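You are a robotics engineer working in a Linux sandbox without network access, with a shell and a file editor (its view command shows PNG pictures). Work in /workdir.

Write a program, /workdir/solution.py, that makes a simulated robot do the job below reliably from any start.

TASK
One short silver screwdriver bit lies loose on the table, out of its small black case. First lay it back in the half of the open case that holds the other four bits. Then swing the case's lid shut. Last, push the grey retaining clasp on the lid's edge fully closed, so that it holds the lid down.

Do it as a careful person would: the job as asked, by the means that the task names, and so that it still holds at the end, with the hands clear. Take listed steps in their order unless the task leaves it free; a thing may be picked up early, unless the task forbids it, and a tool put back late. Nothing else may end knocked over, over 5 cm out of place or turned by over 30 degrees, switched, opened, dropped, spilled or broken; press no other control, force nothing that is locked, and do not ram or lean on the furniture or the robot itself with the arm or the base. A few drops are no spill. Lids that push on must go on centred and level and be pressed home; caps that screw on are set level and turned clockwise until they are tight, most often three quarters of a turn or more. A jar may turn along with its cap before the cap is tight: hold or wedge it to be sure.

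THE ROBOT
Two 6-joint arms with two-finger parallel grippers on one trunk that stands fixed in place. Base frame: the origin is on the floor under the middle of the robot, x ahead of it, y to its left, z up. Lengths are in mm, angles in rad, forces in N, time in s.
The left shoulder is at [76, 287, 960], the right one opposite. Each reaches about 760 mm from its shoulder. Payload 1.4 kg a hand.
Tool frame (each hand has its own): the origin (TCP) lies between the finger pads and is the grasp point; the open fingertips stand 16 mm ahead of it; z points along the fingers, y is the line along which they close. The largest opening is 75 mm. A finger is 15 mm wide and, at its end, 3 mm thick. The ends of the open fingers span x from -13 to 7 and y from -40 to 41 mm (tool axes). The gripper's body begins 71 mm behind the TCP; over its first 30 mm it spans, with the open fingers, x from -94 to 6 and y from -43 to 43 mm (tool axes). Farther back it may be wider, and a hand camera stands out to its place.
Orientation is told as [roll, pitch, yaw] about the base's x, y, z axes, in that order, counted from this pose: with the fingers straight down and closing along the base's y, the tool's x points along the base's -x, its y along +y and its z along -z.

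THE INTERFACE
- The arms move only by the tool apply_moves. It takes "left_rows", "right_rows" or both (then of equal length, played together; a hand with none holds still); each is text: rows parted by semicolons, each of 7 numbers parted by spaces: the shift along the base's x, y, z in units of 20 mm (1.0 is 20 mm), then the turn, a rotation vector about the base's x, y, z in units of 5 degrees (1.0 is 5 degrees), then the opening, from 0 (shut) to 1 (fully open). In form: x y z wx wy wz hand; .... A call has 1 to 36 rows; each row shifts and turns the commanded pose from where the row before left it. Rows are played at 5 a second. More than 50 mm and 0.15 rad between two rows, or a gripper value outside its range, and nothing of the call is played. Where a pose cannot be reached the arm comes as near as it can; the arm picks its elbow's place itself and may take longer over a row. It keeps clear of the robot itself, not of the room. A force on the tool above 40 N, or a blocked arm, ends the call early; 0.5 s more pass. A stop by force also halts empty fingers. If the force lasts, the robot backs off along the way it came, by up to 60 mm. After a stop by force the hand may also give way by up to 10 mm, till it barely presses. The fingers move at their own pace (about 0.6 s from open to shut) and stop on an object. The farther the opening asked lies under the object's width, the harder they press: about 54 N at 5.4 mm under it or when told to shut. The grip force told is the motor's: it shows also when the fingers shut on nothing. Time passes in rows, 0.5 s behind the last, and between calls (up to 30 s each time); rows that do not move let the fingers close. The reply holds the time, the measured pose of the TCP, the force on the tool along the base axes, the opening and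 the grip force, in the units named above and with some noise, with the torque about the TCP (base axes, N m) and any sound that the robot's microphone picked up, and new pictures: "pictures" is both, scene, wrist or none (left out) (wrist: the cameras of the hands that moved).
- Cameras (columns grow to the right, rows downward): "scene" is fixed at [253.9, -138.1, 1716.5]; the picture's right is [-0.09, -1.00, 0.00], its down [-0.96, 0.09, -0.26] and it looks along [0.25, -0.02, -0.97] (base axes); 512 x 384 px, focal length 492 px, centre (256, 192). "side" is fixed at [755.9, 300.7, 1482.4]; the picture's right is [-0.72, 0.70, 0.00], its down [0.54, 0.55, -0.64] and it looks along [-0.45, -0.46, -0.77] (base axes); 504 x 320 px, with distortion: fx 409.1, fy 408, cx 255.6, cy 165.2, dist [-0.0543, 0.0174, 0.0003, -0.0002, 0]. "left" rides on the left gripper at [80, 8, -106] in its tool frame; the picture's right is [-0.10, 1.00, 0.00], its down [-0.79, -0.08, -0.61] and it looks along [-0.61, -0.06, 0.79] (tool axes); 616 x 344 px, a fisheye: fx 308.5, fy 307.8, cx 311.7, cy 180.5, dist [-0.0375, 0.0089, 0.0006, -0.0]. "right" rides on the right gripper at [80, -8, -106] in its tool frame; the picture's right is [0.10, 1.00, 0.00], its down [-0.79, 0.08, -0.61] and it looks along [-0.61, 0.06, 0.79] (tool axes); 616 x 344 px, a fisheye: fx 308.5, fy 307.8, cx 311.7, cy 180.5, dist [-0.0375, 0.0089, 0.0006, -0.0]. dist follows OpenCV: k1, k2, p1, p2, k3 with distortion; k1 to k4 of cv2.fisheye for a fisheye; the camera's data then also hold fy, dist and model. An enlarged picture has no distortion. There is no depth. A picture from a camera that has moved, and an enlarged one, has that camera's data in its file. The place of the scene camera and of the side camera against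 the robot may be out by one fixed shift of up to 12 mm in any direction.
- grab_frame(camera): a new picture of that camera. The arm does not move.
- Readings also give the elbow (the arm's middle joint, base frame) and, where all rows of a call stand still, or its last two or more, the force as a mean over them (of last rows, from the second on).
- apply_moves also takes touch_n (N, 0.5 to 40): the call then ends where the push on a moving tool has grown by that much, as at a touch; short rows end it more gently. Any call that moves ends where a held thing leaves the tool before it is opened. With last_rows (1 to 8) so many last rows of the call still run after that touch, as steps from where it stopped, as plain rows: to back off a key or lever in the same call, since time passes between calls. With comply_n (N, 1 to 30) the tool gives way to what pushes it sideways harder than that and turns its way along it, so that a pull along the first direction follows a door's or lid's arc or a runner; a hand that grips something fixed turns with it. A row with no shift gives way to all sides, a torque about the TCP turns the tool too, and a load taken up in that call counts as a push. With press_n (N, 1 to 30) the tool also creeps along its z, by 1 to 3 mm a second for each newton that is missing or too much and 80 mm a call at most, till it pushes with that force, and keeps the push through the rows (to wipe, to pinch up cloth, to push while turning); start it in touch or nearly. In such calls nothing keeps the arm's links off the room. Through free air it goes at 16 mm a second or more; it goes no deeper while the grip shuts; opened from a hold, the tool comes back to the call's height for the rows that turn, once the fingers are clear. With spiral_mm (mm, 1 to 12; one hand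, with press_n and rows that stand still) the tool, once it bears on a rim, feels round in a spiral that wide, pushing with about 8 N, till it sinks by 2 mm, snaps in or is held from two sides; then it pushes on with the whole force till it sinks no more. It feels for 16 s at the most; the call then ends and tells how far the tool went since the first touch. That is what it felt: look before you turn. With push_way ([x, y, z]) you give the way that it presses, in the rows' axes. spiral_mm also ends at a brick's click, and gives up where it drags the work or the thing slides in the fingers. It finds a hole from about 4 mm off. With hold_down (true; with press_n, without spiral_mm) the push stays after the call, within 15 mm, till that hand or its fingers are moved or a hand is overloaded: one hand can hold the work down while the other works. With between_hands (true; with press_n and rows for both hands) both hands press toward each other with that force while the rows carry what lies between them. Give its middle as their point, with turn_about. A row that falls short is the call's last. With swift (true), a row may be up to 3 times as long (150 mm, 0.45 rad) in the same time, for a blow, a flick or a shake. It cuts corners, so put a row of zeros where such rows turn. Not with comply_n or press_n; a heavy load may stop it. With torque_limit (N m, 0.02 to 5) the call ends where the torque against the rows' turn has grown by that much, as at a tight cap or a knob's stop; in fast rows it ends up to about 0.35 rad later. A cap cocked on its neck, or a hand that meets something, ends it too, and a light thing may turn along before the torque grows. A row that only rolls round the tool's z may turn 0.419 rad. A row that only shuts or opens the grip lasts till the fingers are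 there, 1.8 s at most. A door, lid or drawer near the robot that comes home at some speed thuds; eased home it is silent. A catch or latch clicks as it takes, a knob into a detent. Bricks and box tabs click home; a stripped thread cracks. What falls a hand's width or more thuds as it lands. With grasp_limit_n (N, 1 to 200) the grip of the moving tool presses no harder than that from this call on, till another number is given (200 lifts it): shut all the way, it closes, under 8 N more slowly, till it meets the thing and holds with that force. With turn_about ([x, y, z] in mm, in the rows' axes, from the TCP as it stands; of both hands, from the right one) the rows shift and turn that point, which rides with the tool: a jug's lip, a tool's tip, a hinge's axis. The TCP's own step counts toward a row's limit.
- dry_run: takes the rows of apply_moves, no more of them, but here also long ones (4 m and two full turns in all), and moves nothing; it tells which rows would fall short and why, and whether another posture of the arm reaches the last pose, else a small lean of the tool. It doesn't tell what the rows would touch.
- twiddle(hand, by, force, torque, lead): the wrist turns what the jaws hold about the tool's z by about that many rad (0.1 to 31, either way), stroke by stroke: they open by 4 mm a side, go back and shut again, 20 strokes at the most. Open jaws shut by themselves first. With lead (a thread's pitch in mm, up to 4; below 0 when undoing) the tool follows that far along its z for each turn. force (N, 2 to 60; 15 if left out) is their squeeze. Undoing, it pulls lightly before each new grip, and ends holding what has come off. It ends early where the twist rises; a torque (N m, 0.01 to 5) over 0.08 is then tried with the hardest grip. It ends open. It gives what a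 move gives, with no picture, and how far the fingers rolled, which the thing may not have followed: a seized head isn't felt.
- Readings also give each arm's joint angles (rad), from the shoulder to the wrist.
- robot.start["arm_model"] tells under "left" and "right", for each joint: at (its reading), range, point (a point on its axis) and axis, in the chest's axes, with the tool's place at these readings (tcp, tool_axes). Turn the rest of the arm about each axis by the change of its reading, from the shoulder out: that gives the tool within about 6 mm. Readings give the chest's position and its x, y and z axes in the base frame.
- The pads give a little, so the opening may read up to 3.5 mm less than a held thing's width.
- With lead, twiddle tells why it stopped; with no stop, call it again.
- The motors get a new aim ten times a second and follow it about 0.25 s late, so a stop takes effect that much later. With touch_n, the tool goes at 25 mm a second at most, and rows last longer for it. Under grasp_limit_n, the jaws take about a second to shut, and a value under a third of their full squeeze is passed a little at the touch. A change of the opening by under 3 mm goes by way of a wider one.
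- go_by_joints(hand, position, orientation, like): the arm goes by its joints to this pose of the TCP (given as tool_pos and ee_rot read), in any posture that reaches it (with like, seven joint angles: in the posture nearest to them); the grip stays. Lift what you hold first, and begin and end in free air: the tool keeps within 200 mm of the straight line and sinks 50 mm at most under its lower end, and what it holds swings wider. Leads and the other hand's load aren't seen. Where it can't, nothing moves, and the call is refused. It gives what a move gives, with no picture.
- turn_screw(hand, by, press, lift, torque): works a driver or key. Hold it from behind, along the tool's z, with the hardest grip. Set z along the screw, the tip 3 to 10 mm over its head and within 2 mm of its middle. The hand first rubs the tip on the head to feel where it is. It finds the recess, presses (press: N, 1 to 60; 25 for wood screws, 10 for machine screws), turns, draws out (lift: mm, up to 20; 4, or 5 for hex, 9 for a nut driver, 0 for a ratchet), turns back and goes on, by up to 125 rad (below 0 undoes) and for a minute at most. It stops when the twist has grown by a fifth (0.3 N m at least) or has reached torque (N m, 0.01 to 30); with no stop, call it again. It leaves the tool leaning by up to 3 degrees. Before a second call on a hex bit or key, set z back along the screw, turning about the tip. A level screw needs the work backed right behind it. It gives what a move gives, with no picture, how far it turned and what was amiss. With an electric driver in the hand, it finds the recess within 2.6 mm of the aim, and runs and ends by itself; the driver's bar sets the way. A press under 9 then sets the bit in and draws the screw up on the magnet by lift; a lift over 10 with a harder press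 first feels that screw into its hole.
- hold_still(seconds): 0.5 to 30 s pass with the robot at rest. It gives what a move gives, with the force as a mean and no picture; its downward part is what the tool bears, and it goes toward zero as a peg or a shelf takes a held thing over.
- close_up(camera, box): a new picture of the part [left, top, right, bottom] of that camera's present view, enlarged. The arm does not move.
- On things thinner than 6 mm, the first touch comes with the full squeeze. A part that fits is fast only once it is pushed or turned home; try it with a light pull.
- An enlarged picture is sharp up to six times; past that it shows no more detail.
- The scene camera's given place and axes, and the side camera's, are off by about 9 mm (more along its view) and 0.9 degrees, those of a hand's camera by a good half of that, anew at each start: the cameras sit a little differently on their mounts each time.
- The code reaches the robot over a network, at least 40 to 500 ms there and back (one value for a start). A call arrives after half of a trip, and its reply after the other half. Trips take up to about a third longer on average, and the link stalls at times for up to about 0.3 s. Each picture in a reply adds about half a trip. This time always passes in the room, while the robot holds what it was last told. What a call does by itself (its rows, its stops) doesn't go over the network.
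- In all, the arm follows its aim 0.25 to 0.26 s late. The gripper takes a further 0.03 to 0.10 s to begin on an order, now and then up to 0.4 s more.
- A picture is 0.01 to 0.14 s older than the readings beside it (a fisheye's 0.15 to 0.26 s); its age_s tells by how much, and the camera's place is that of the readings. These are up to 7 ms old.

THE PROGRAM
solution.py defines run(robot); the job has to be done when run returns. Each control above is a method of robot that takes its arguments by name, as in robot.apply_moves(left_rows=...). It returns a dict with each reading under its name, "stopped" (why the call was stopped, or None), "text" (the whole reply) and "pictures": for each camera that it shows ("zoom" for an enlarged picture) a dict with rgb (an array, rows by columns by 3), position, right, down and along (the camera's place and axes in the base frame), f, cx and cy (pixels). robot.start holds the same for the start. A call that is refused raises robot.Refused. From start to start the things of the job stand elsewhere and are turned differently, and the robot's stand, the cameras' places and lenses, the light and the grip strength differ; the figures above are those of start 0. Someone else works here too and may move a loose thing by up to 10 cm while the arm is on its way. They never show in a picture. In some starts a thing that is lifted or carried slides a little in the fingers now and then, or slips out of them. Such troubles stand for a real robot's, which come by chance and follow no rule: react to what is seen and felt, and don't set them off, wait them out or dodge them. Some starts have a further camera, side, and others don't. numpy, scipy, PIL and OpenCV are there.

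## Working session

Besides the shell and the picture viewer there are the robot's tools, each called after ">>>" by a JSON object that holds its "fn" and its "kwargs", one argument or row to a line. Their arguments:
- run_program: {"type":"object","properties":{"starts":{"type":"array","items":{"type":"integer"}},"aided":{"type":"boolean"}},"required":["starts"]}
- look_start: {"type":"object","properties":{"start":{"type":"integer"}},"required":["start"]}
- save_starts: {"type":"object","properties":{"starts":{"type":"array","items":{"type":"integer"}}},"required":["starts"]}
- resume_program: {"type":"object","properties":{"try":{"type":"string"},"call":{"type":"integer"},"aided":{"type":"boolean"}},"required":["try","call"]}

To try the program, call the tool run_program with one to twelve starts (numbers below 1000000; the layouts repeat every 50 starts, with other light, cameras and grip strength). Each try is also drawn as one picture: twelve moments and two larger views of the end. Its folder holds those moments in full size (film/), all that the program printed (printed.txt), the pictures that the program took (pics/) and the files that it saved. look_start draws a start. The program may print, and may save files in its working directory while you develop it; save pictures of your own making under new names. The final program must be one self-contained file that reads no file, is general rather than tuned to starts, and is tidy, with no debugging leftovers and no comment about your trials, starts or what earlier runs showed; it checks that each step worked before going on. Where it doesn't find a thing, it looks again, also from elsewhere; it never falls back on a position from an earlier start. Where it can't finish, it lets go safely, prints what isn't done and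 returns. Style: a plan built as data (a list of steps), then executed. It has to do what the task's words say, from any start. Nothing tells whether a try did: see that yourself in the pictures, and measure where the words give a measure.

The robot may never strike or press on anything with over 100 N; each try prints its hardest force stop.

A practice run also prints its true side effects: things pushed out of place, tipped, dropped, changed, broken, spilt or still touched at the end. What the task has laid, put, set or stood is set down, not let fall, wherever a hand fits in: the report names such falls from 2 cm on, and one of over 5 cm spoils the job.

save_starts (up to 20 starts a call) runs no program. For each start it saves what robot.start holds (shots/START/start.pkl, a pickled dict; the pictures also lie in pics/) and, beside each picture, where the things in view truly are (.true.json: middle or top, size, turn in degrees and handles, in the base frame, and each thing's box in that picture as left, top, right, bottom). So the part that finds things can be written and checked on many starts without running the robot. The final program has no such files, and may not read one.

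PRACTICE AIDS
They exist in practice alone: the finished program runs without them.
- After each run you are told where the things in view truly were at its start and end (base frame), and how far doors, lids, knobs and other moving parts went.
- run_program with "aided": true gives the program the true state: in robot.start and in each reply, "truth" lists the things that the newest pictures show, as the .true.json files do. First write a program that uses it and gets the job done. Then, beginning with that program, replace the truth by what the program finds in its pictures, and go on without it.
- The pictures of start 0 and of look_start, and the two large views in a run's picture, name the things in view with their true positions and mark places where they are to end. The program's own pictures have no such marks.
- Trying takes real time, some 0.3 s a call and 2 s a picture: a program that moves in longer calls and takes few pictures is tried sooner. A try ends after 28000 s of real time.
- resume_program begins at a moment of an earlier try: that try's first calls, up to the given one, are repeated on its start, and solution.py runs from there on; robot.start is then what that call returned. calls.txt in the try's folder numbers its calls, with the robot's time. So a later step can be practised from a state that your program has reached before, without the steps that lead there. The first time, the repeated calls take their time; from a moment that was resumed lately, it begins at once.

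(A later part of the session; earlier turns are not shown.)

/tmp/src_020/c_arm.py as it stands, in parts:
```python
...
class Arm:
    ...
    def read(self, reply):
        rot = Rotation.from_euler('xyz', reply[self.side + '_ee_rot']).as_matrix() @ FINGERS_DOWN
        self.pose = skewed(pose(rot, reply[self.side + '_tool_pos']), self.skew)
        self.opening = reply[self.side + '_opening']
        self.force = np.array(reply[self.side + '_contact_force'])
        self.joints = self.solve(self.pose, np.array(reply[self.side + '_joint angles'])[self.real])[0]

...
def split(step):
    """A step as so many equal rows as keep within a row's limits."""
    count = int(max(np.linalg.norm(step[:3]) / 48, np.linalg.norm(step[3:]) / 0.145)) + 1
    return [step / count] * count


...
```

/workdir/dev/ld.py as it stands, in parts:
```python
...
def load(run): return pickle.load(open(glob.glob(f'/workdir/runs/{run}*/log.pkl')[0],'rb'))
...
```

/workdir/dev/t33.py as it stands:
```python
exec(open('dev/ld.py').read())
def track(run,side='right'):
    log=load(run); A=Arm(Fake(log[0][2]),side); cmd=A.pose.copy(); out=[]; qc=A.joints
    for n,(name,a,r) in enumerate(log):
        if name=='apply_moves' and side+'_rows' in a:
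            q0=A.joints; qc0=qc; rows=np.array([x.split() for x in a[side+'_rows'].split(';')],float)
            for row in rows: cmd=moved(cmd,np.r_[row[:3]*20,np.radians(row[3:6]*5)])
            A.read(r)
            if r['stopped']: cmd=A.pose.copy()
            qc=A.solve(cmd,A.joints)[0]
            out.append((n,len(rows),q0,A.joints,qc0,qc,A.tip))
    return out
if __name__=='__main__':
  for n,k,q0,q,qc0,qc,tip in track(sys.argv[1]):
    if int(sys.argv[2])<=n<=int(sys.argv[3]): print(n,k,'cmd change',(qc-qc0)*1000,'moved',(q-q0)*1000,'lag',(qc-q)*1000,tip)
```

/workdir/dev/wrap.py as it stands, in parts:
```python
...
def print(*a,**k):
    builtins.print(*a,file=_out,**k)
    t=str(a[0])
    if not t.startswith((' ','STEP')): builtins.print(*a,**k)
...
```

```bash
cd /workdir && python3 dev/t33.py 020_start126 20 90 | cut -c1-220
```

```text
20 4 cmd change [  1.4  15.9  16.9 -33.4  -0.   10.6] moved [ -0.3  14.5  17.1 -34.9  -2.9   2.6] lag [-3.4 10.2  8.7 -8.6  1.2  4.3] [ 424.8 -124.2  811.2]
21 4 cmd change [  5.3  16.5  14.6 -31.   -0.8   0.7] moved [  1.   17.6  10.8 -28.3  -0.    5. ] lag [  0.8   9.1  12.5 -11.3   0.4   0. ] [ 424.9 -123.7  802.2]
22 4 cmd change [  0.7  16.6  12.7 -29.5  -0.   -1.3] moved [ 1.9  3.8  4.4 -8.6  1.9 -0.1] lag [ -0.3  21.9  20.9 -32.2  -1.5  -1.2] [ 424.7 -123.3  799.9]
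23 4 cmd change [-1.2  4.2  4.5 -7.8  0.8 -1.2] moved [ 1.6 -1.6  3.7 -4.7  2.5  1.6] lag [ -3.1  27.7  21.6 -35.3  -3.2  -4. ] [ 424.7 -123.2  799.8]
25 3 cmd change [  0.  -96.1 -73.6 138.8  -0.1  -0. ] moved [ -2.  -57.6 -44.1  96.8  -1.1  -2.1] lag [ -1.1 -10.8  -7.9   6.8  -2.2  -1.9] [ 424.7 -123.8  831.3]
26 3 cmd change [ -0.  -55.5 -82.8 133.1  -0.   -0. ] moved [ -0.3 -51.8 -90.2 138.6   1.3  -0.4] lag [ -0.8 -14.4  -0.6   1.2  -3.5  -1.6] [ 425.4 -123.8  872.2]
27 23 cmd change [-885.2 -275.3  299.5 -192.1  -70.1 1391.1] moved [-877.4 -273.7  293.1 -187.8  -66.7 1384.2] lag [ -8.6 -16.    5.9  -3.1  -6.8   5.3] [ 369.  -409.9  888.5]
30 17 cmd change [  977.    837.7 -1151.3   205.4    58.2  -626. ] moved [  970.9   797.  -1112.3   185.     45.   -615.9] lag [ -2.5  24.8 -33.1  17.3   6.4  -4.8] [520.5   8.9 855.4]
32 11 cmd change [-133.6 -516.8  792.6   76.  -153.9 -814.6] moved [-136.2 -469.   739.6   91.2 -141.2 -823.2] lag [  0.2 -23.1  19.9   2.1  -6.3   3.8] [ 417.1 -113.2  865.6]
34 5 cmd change [  83.1  -15.4  104.8 -136.3  166.7   62.3] moved [  77.   -21.4  109.1 -127.   153.    59.4] lag [  6.3 -17.1  15.5  -7.2   7.5   6.6] [ 415.5 -111.8  852.1]
35 2 cmd change [  5.3  57.2  50.1 -83.8   9.2   1.5] moved [  2.5  30.8  52.7 -83.3   8.2   1.7] lag [ 9.   9.3 12.9 -7.7  8.5  6.5] [ 415.4 -112.5  828.5]
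36 1 cmd change [ 3.3  0.4 -1.4 -1.1  1.4  1.2] moved [ 5.2  2.7  1.9 -3.8  5.3 -0.7] lag [ 7.2  7.   9.6 -5.   4.6  8.4] [ 414.9 -111.5  827.3]
37 1 cmd change [ -0.8 -24.2 -18.2   0.6  -3.2   0.5] moved [ -0.9  -2.3 -12.5   1.7  -0.9   0.8] lag [  7.3 -14.9   3.9  -6.    2.3   8.1] [ 418.5 -109.2  831.1]
38 1 cmd change [ 0.1 -0.1 19.  -0.9 -2.1  1.1] moved [ 2.4  0.1  2.8 -0.9  0.4  2.5] lag [  5.  -15.1  20.1  -6.   -0.2   6.8] [ 417.4 -108.9  830.4]
39 1 cmd change [-6.4 -0.1  3.2 -0.1 -2.4 -1.4] moved [-1.9  0.7  5.3 -0.7 -0.9  2.2] lag [  0.5 -15.9  17.9  -5.4  -1.7   3.2] [ 416.1 -110.6  828.8]
41 1 cmd change [ 0.4 29.2 -0.2 -4.5 -1.5 -8.5] moved [ 2.2  4.2  1.8 -1.9 -0.  -4.7] lag [-1.4  9.1 16.  -7.9 -3.2 -0.6] [ 415.2 -110.   826.8]
42 4 cmd change [ -0.   14.5  13.9 -26.6   0.   -0. ] moved [ -0.8  13.9  21.  -31.5  -1.3   0.2] lag [-0.6  9.8  8.8 -3.  -1.9 -0.9] [ 414.1 -110.9  816.7]
43 4 cmd change [  0.8  17.1  16.3 -33.3   1.3  -0.2] moved [ -0.7  23.8   6.5 -19.1   0.5  -0.5] lag [  0.9   3.1  18.6 -17.1  -1.   -0.6] [ 413.4 -111.8  806.3]
44 4 cmd change [  7.4  18.8  15.5 -34.3   0.8   0.3] moved [  2.8   7.9  11.7 -22.    1.5  -0.1] lag [  5.5  14.   22.4 -29.4  -1.8  -0.1] [ 413.1 -111.   800.8]
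45 4 cmd change [ -1.3  10.3   8.  -18.   -0.7   0.4] moved [ 3.3 -0.6  4.3 -5.2  6.8  1.5] lag [  0.8  24.9  26.2 -42.2  -9.2  -1.3] [ 413.  -111.   800.4]
47 3 cmd change [ 0.  0. -0.  0. -0.  0.] moved [  1.4   1.4   0.3 -25.7   2.8   2.7] lag [ -0.5  23.6  25.9 -16.5 -12.   -3.9] [ 418.  -107.4  800.1]
48 7 cmd change [  0.  -93.1 -84.5 156.8   6.1   0.2] moved [ -1.4 -57.6 -47.6 135.1  -5.6  -2.7] lag [  0.9 -11.9 -11.    5.2  -0.4  -1. ] [ 410.6 -112.1  832.1]
49 15 cmd change [ 211.5  249.8 -321.1 -257.6  262.9  899.1] moved [ 209.4  229.1 -327.7 -242.2  255.6  893.7] lag [  3.    8.7  -4.4 -10.2   6.9   4.3] [458.5   6.  836.6]
52 4 cmd change [ -87.6  237.  -433.   189.6  -11.6  -81.4] moved [ -80.4  239.3 -441.2  183.4   -0.4  -71. ] lag [-4.2  6.4  3.8 -4.  -4.3 -6.2] [523.4   9.  838.9]
53 1 cmd change [ -0.8   5.   -3.6 -12.2  -6.5  -0.9] moved [ -1.8  15.6 -18.   -5.7  -7.4  -6.1] lag [ -3.2  -4.1  18.2 -10.5  -3.4  -1. ] [526.5  11.9 835.9]
54 2 cmd change [  0.2   0.   42.5 -26.4   0.3   8.9] moved [ -1.5  -4.7  34.4 -22.5  -2.4   3.9] lag [ -1.5   0.5  26.3 -14.4  -0.7   4. ] [524.3   9.5 828.8]
55 1 cmd change [  6.6   2.4 -18.   -1.8   3.2   1.3] moved [ 4.5  2.8 -7.9 -6.2 -0.   0.3] lag [  0.6   0.2  16.2 -10.    2.5   5. ] [525.2  13.7 830.1]
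56 1 cmd change [-6.1  1.9 18.  13.6  2.2  0.9] moved [-3.7  2.5 15.6 11.3  0.6  1. ] lag [-1.8 -0.4 18.6 -7.7  4.   4.9] [521.1   7.1 823.4]
57 1 cmd change [  0.8  -1.6 -18.7 -12.1   1.6  -0.1] moved [ -0.1   2.7 -10.3  -0.1   1.5   1.2] lag [ -0.9  -4.8  10.3 -19.7   4.1   3.6] [523.    8.5 825.2]
58 1 cmd change [  0.9 -23.9  -1.2  -5.1   0.6  -1.3] moved [  1.4 -17.1  29.3 -34.2   1.   -1.6] lag [ -1.4 -11.6 -20.2   9.4   3.7   3.9] [524.6  10.7 827.3]
61 3 cmd change [ -0.5  30.    2.6 -28.9   4.1   2.6] moved [ -0.6   2.8  -2.8 -19.8   2.2   3.6] lag [ -1.3  15.5 -14.8   0.3   5.6   2.9] [528.5  13.4 827.9]
62 3 cmd change [ 0.1  9.8 26.2 11.7  1.7 -0.4] moved [ 1.2 11.1  8.6 10.5  4.6  4.7] lag [-2.5 14.2  2.8  1.5  2.7 -2.1] [523.7   9.1 819.1]
63 1 cmd change [ -1.2   2.3 -18.4 -12.3  -3.6  -8.2] moved [ -1.1   9.7 -12.   -2.   -0.2  -9. ] lag [-2.5  6.8 -3.6 -8.7 -0.7 -1.3] [526.1  10.2 817.8]
64 1 cmd change [  0.  -27.3  18.3   0.3  -1.6   8.1] moved [-0.3 -2.9  6.2 -8.1  0.1  5. ] lag [ -2.1 -17.6   8.5  -0.3  -2.4   1.7] [526.5  10.5 817.8]
65 1 cmd change [ 0.3 -0.5 -0.2 12.1 -1.7 -1. ] moved [ 0.4 -3.3  5.9  3.4 -3.8 -0.2] lag [ -2.3 -14.8   2.4   8.4  -0.3   0.9] [524.6   9.9 817.3]
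68 3 cmd change [ 0.  0. -0.  0.  0.  0.] moved [-0.   0.8 -4.  10.4  2.9 -0.9] lag [ -2.2 -15.6   6.4  -2.   -3.3   1.8] [523.9   8.5 817.7]
69 8 cmd change [   0.   -23.7 -151.1  155.4    0.     0. ] moved [  -1.   -10.1 -169.9  168.5   -0.1   -0.3] lag [ -1.2 -29.2  25.2 -15.1  -3.1   2.2] [527.4  11.  865.9]
70 1 cmd change [  0.    2.  -45.3  27.9   0.    0. ] moved [  2.3  -4.9 -32.5  25.2  -1.1  -0.6] lag [ -3.5 -22.3  12.4 -12.5  -2.1   2.8] [527.9  13.4 877.1]
71 19 cmd change [-1043.5  -790.6  1118.1  -138.2  -311.3   577. ] moved [-1037.9  -799.   1116.5  -150.8  -302.5   574.3] lag [ -9.1 -13.8  14.    0.1 -10.8   5.5] [ 373.6 -409.4  893. ]
73 23 cmd change [ 527.3  816.9 -939.5 -194.2 -682.  1084. ] moved [ 516.   796.3 -929.3 -180.6 -685.6 1080.8] lag [  2.2   6.7   3.8 -13.5  -7.2   8.7] [575.3 -41.2 876.3]
75 4 cmd change [  36.7  -90.2  211.7 -245.9   17.4   64.7] moved [  35.2  -54.9  183.3 -236.5    2.2   63.7] lag [  3.6 -28.6  32.2 -22.9   8.    9.6] [572.3 -20.2 866.5]
76 1 cmd change [-0.3 -3.1  4.8 12.1  9.5 -9.1] moved [-1.8 -3.3 17.4 -2.7  8.5 -0. ] lag [  5.2 -28.4  19.6  -8.1   9.1   0.6] [570.4 -22.8 861.9]
77 1 cmd change [  0.9   0.3 -22.4   5.3   1.   -8.5] moved [  3.1  -6.1 -12.    8.6   3.9  -8.1] lag [  2.9 -22.    9.2 -11.4   6.2   0.2] [571.8 -21.3 867.7]
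78 1 cmd change [-6.6 27.1 18.7 -1.  -3.5 -0.3] moved [-2.9  1.2  2.  -2.7 -0.5 -1. ] lag [-0.8  3.9 25.9 -9.8  3.3  0.9] [572.4 -22.8 866.6]
79 1 cmd change [ 1.3  1.   0.8  0.3 -1.2 -0.7] moved [ 1.4 -0.3 12.5 -4.5  1.5  1.4] lag [-0.9  5.2 14.2 -5.   0.7 -1.2] [570.  -22.7 862.9]
80 1 cmd change [ -0.1   0.3 -19.1   3.7  -2.7  -0.7] moved [ 0.  -0.3 -5.2  5.5  0.   0. ] lag [-1.1  5.8  0.2 -6.7 -2.  -2. ] [570.3 -22.6 864.3]
```

```bash
cd /workdir && cat > dev/t34.py <<'EOF'
exec(open('dev/ld.py').read())
for d in sorted(glob.glob('/workdir/runs/%s*'%sys.argv[1])):
    log=pickle.load(open(d+'/log.pkl','rb')); last={}
    for n,(name,a,r) in enumerate(log):
        if name!='apply_moves': continue
        for s in ('left','right'):
            if s+'_rows' in a:
                g=float(a[s+'_rows'].split(';')[0].split()[-1])*75
                if s in last and last[s][0]==0 and 0<g<30:
                    p=last[s][1]
                    print(d[-12:],n,s,'cmd %.1f'%g,'open',p[s+'_opening'],'->',r[s+'_opening'],'force',r[s+'_grip_force'],'shift',np.array(r[s+'_tool_pos'])-p[s+'_tool_pos'],'dt %.1f'%(r['t']-log[n-1][2]['t']),r[s+'_contact_force'],len(log))
                last[s]=(g,r)
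EOF
python3 dev/t34.py 020; python3 dev/t34.py 019; python3 dev/t34.py 018; python3 - <<'EOF'
import pickle
log=pickle.load(open('/workdir/runs/020_start121/log.pkl','rb'))
for n in (64,67,68): print(log[n][1]); print(log[n][2]['text'])
EOF
```

```text
{'right_rows': '-0.15272 0.04409 -0.13516 -0.04115 0.02536 0.07221 0.00000'}
t: 67.9
left_tool_pos: [374.5, 370.9, 901.0]
left_ee_rot: [-0.002, -0.162, 0.005]
left_contact_force: [-1.1, -0.8, 0.4]
left_moment: [0.04, 0.04, 0.02]
left_opening: 55.2
left_grip_force: 0.1
left_joint angles: [-0.211, 0.248, 0.0, 1.847, 0.888, 1.536, -0.202]
left_elbow: [140.1, 317.4, 1216.3]
right_tool_pos: [415.0, 43.5, 829.4]
right_ee_rot: [-0.077, -0.169, 1.508]
right_contact_force: [3.0, 2.7, 0.0]
right_moment: [-0.03, -0.03, -0.01]
right_opening: 5.5
right_grip_force: 58.0
right_joint angles: [0.81, 0.953, 0.0, 1.018, 0.991, 1.522, -0.688]
right_elbow: [223.3, -129.0, 1110.4]
right joints allow a turn about the tool's z of: [2.793, -1.396]
chest position: [-0.0, 0.0, 960.0]
chest axes: [[1.0, 0.0, 0.0], [0.0, 1.0, 0.0], [0.0, 0.0, 1.0]]
{'right_rows': '0.00000 0.00000 0.00000 0.00000 0.00000 0.00000 0.14667;0.00000 0.00000 0.00000 0.00000 0.00000 0.00000 0.14667;0.00000 0.00000 0.00000 0.00000 0.00000 0.00000 0.14667'}
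t: 69.7
left_tool_pos: [374.4, 370.9, 901.0]
left_ee_rot: [-0.002, -0.161, 0.005]
left_contact_force: [-0.7, -0.2, -0.1]
left_mean force: [-0.6, -0.53, 0.27]
left_moment: [0.03, 0.04, 0.03]
left_opening: 55.2
left_grip_force: 0.0
left_joint angles: [-0.211, 0.248, 0.0, 1.847, 0.888, 1.536, -0.202]
left_elbow: [140.1, 317.4, 1216.3]
right_tool_pos: [412.7, 41.2, 827.0]
right_ee_rot: [-0.071, -0.16, 1.505]
right_contact_force: [-1.7, -2.3, -1.6]
right_mean force: [2.05, 1.53, -0.82]
right_moment: [0.03, 0.0, 0.03]
right_opening: 15.6
right_grip_force: 36.4
right_joint angles: [0.81, 0.949, 0.0, 1.033, 0.99, 1.524, -0.686]
right_elbow: [222.5, -133.2, 1113.2]
right joints allow a turn about the tool's z of: [2.793, -1.396]
chest position: [-0.0, 0.0, 960.0]
chest axes: [[1.0, 0.0, 0.0], [0.0, 1.0, 0.0], [0.0, 0.0, 1.0]]
{'right_rows': '0.09717 0.10193 0.54512 0.06486 -0.06174 0.00001 0.14667;-0.00551 -0.00578 0.27314 -0.00297 0.00283 -0.00000 0.14667;-0.00469 -0.00492 0.27732 -0.00149 0.00141 -0.00000 0.14667;-0.00432 -0.00453 0.27939 -0.00074 0.00071 -0.00000 0.14667;-0.00417 -0.00437 0.28040 -0.00037 0.00035 -0.00000 0.14667;-0.00411 -0.00432 0.28088 -0.00019 0.00018 -0.00000 0.14667;-0.00408 -0.00428 0.28136 0.00000 0.00000 -0.00000 0.14667;-0.00416 -0.00437 0.28104 -0.00009 0.00009 -0.00000 0.14667'}
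t: 71.7
left_tool_pos: [374.5, 370.8, 901.0]
left_ee_rot: [0.0, -0.162, 0.006]
left_contact_force: [0.1, -0.3, 0.3]
left_moment: [0.03, -0.03, 0.02]
left_opening: 55.2
left_grip_force: 0.0
left_joint angles: [-0.211, 0.248, 0.0, 1.847, 0.89, 1.538, -0.202]
left_elbow: [140.1, 317.4, 1216.3]
right_tool_pos: [414.7, 41.5, 855.6]
right_ee_rot: [-0.073, -0.164, 1.505]
right_contact_force: [0.6, 0.8, 0.7]
right_moment: [-0.04, 0.0, -0.01]
right_opening: 14.1
right_grip_force: 0.1
right_joint angles: [0.806, 0.934, 0.0, 0.949, 1.086, 1.522, -0.686]
right_elbow: [218.2, -130.8, 1114.8]
right joints allow a turn about the tool's z of: [2.793, -1.396]
chest position: [-0.0, 0.0, 960.0]
chest axes: [[1.0, 0.0, 0.0], [0.0, 1.0, 0.0], [0.0, 0.0, 1.0]]
stopped in row 7 (right hand): the held thing left the tool; the commanded pose is now the measured oneTraceback (most recent call last):
  File "/workdir/dev/t34.py", line 11, in <module>
    print(d[-12:],n,s,'cmd %.1f'%g,'open',p[s+'_opening'],'->',r[s+'_opening'],'force',r[s+'_grip_force'],'shift',np.array(r[s+'_tool_pos'])-p[s+'_tool_pos'],'dt %.1f'%(r['t']-log[n-1][2]['t']),r[s+'_contact_force'],len(log))
                                                                                                                                                                                ~~~~~~~~~~~^^^^^
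KeyError: 't'
Traceback (most recent call last):
  File "/workdir/dev/t34.py", line 11, in <module>
    print(d[-12:],n,s,'cmd %.1f'%g,'open',p[s+'_opening'],'->',r[s+'_opening'],'force',r[s+'_grip_force'],'shift',np.array(r[s+'_tool_pos'])-p[s+'_tool_pos'],'dt %.1f'%(r['t']-log[n-1][2]['t']),r[s+'_contact_force'],len(log))
                                                                                                                                                                                ~~~~~~~~~~~^^^^^
KeyError: 't'
Traceback (most recent call last):
  File "/workdir/dev/t34.py", line 11, in <module>
    print(d[-12:],n,s,'cmd %.1f'%g,'open',p[s+'_opening'],'->',r[s+'_opening'],'force',r[s+'_grip_force'],'shift',np.array(r[s+'_tool_pos'])-p[s+'_tool_pos'],'dt %.1f'%(r['t']-log[n-1][2]['t']),r[s+'_contact_force'],len(log))
                                                                                                                                                                                ~~~~~~~~~~~^^^^^
KeyError: 't'
```

```bash
cd /workdir && sed -i "s/'dt %.1f'%(r\['t'\]-log\[n-1\]\[2\]\['t'\]),//" dev/t34.py; python3 dev/t34.py 020; python3 dev/t34.py 019; python3 dev/t34.py 018
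```

```text
020_start120 66 right cmd 11.0 open 5.7 -> 10.7 force 0.2 shift [0.5 0.5 0.4] [5.2, 3.0, -0.5] 129
020_start121 67 right cmd 11.0 open 5.5 -> 15.6 force 36.4 shift [-2.3 -2.3 -2.4] [-1.7, -2.3, -1.6] 137
020_start122 47 right cmd 11.0 open 5.0 -> 11.1 force 0.1 shift [-0.1  0.1 -0.1] [-2.8, -2.5, 0.9] 117
020_start123 46 right cmd 11.0 open 5.1 -> 11.0 force 0.1 shift [0.  0.1 0. ] [-0.4, -0.8, -0.8] 117
020_start124 53 right cmd 11.0 open 5.1 -> 11.0 force 0.1 shift [ 0.5 -0.5  0.2] [0.1, 0.2, 0.2] 170
020_start125 53 right cmd 11.0 open 4.9 -> 10.6 force 0.1 shift [-0.4 -0.3 -1. ] [1.3, 0.5, 0.8] 141
020_start126 68 right cmd 11.0 open 5.7 -> 10.6 force 0.1 shift [-0.7 -1.3  0.5] [1.4, 0.5, -1.0] 157
020_start127 72 right cmd 11.0 open 5.7 -> 10.6 force 0.0 shift [ 0.2  0.3 -0.8] [-6.5, -5.4, -1.0] 158
020_start128 78 right cmd 11.0 open 5.7 -> 10.8 force 0.1 shift [-1.1 -0.4 -1.8] [-3.4, -2.4, 0.7] 207
020_start129 64 left cmd 11.0 open 5.8 -> 10.6 force 0.0 shift [-0.3 -0.7  0.2] [-0.2, 0.8, 0.7] 137
020_start130 47 right cmd 11.0 open 5.2 -> 11.1 force 0.1 shift [-0.5  0.1 -0.6] [-5.0, -5.0, -0.3] 115
020_start131 73 right cmd 11.0 open 5.6 -> 10.4 force 0.0 shift [ 0.1 -0.9 -0.2] [-0.3, -0.6, -0.1] 142
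019_start102 53 right cmd 11.0 open 5.0 -> 11.2 force 0.0 shift [-0.2  0.4  0.1] [0.0, 0.2, 0.0] 189
019_start109 57 right cmd 11.0 open 5.6 -> 10.7 force 0.0 shift [-0.4 -0.2 -0.3] [-0.5, -0.2, 0.2] 134
019_start110 53 right cmd 11.0 open 5.9 -> 10.9 force 0.1 shift [ 0.2 -0.4 -0.3] [-0.1, 0.1, 0.6] 134
019_start111 46 right cmd 11.0 open 5.4 -> 10.6 force 0.0 shift [ 0.1 -0.3  0.1] [2.7, 2.2, -0.8] 139
019_start113 41 right cmd 11.0 open 5.8 -> 10.8 force 0.1 shift [ 0.5 -0.3 -0.5] [1.4, 0.5, 0.8] 120
018_start102 59 right cmd 11.0 open 5.8 -> 11.1 force 0.0 shift [-0.5 -0.6  0.9] [-6.0, -4.2, 0.0] 131
018_start103 58 right cmd 11.0 open 5.9 -> 10.4 force 0.0 shift [-0.4  1.2  0.5] [-0.8, -1.1, -0.1] 126
018_start105 52 right cmd 11.0 open 5.8 -> 10.5 force 0.0 shift [0.6 0.4 0.1] [-1.9, -1.1, 2.3] 133
018_start109 64 right cmd 11.0 open 5.0 -> 10.8 force 0.2 shift [0.3 0.  0.4] [-0.6, -0.2, -2.6] 258
018_start110 96 right cmd 11.0 open 5.6 -> 10.3 force 0.0 shift [-1.   0.3 -0.5] [0.3, 0.3, -0.2] 179
018_start111 52 right cmd 11.0 open 5.6 -> 10.6 force 0.0 shift [ 0.  -0.2  0. ] [2.8, 1.6, -0.3] 217
018_start112 48 right cmd 11.0 open 5.7 -> 10.4 force 0.0 shift [ 0.4 -1.1 -0.3] [-2.0, -2.5, -0.3] 110
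018_start114 78 right cmd 11.0 open 5.9 -> 10.6 force 0.1 shift [-0.1  0.4 -0.4] [1.6, 0.5, 1.5] 175
018_start115 49 right cmd 11.0 open 5.6 -> 10.8 force 0.1 shift [ 0.4 -0.2 -2.3] [-1.2, -0.8, 1.7] 179
```

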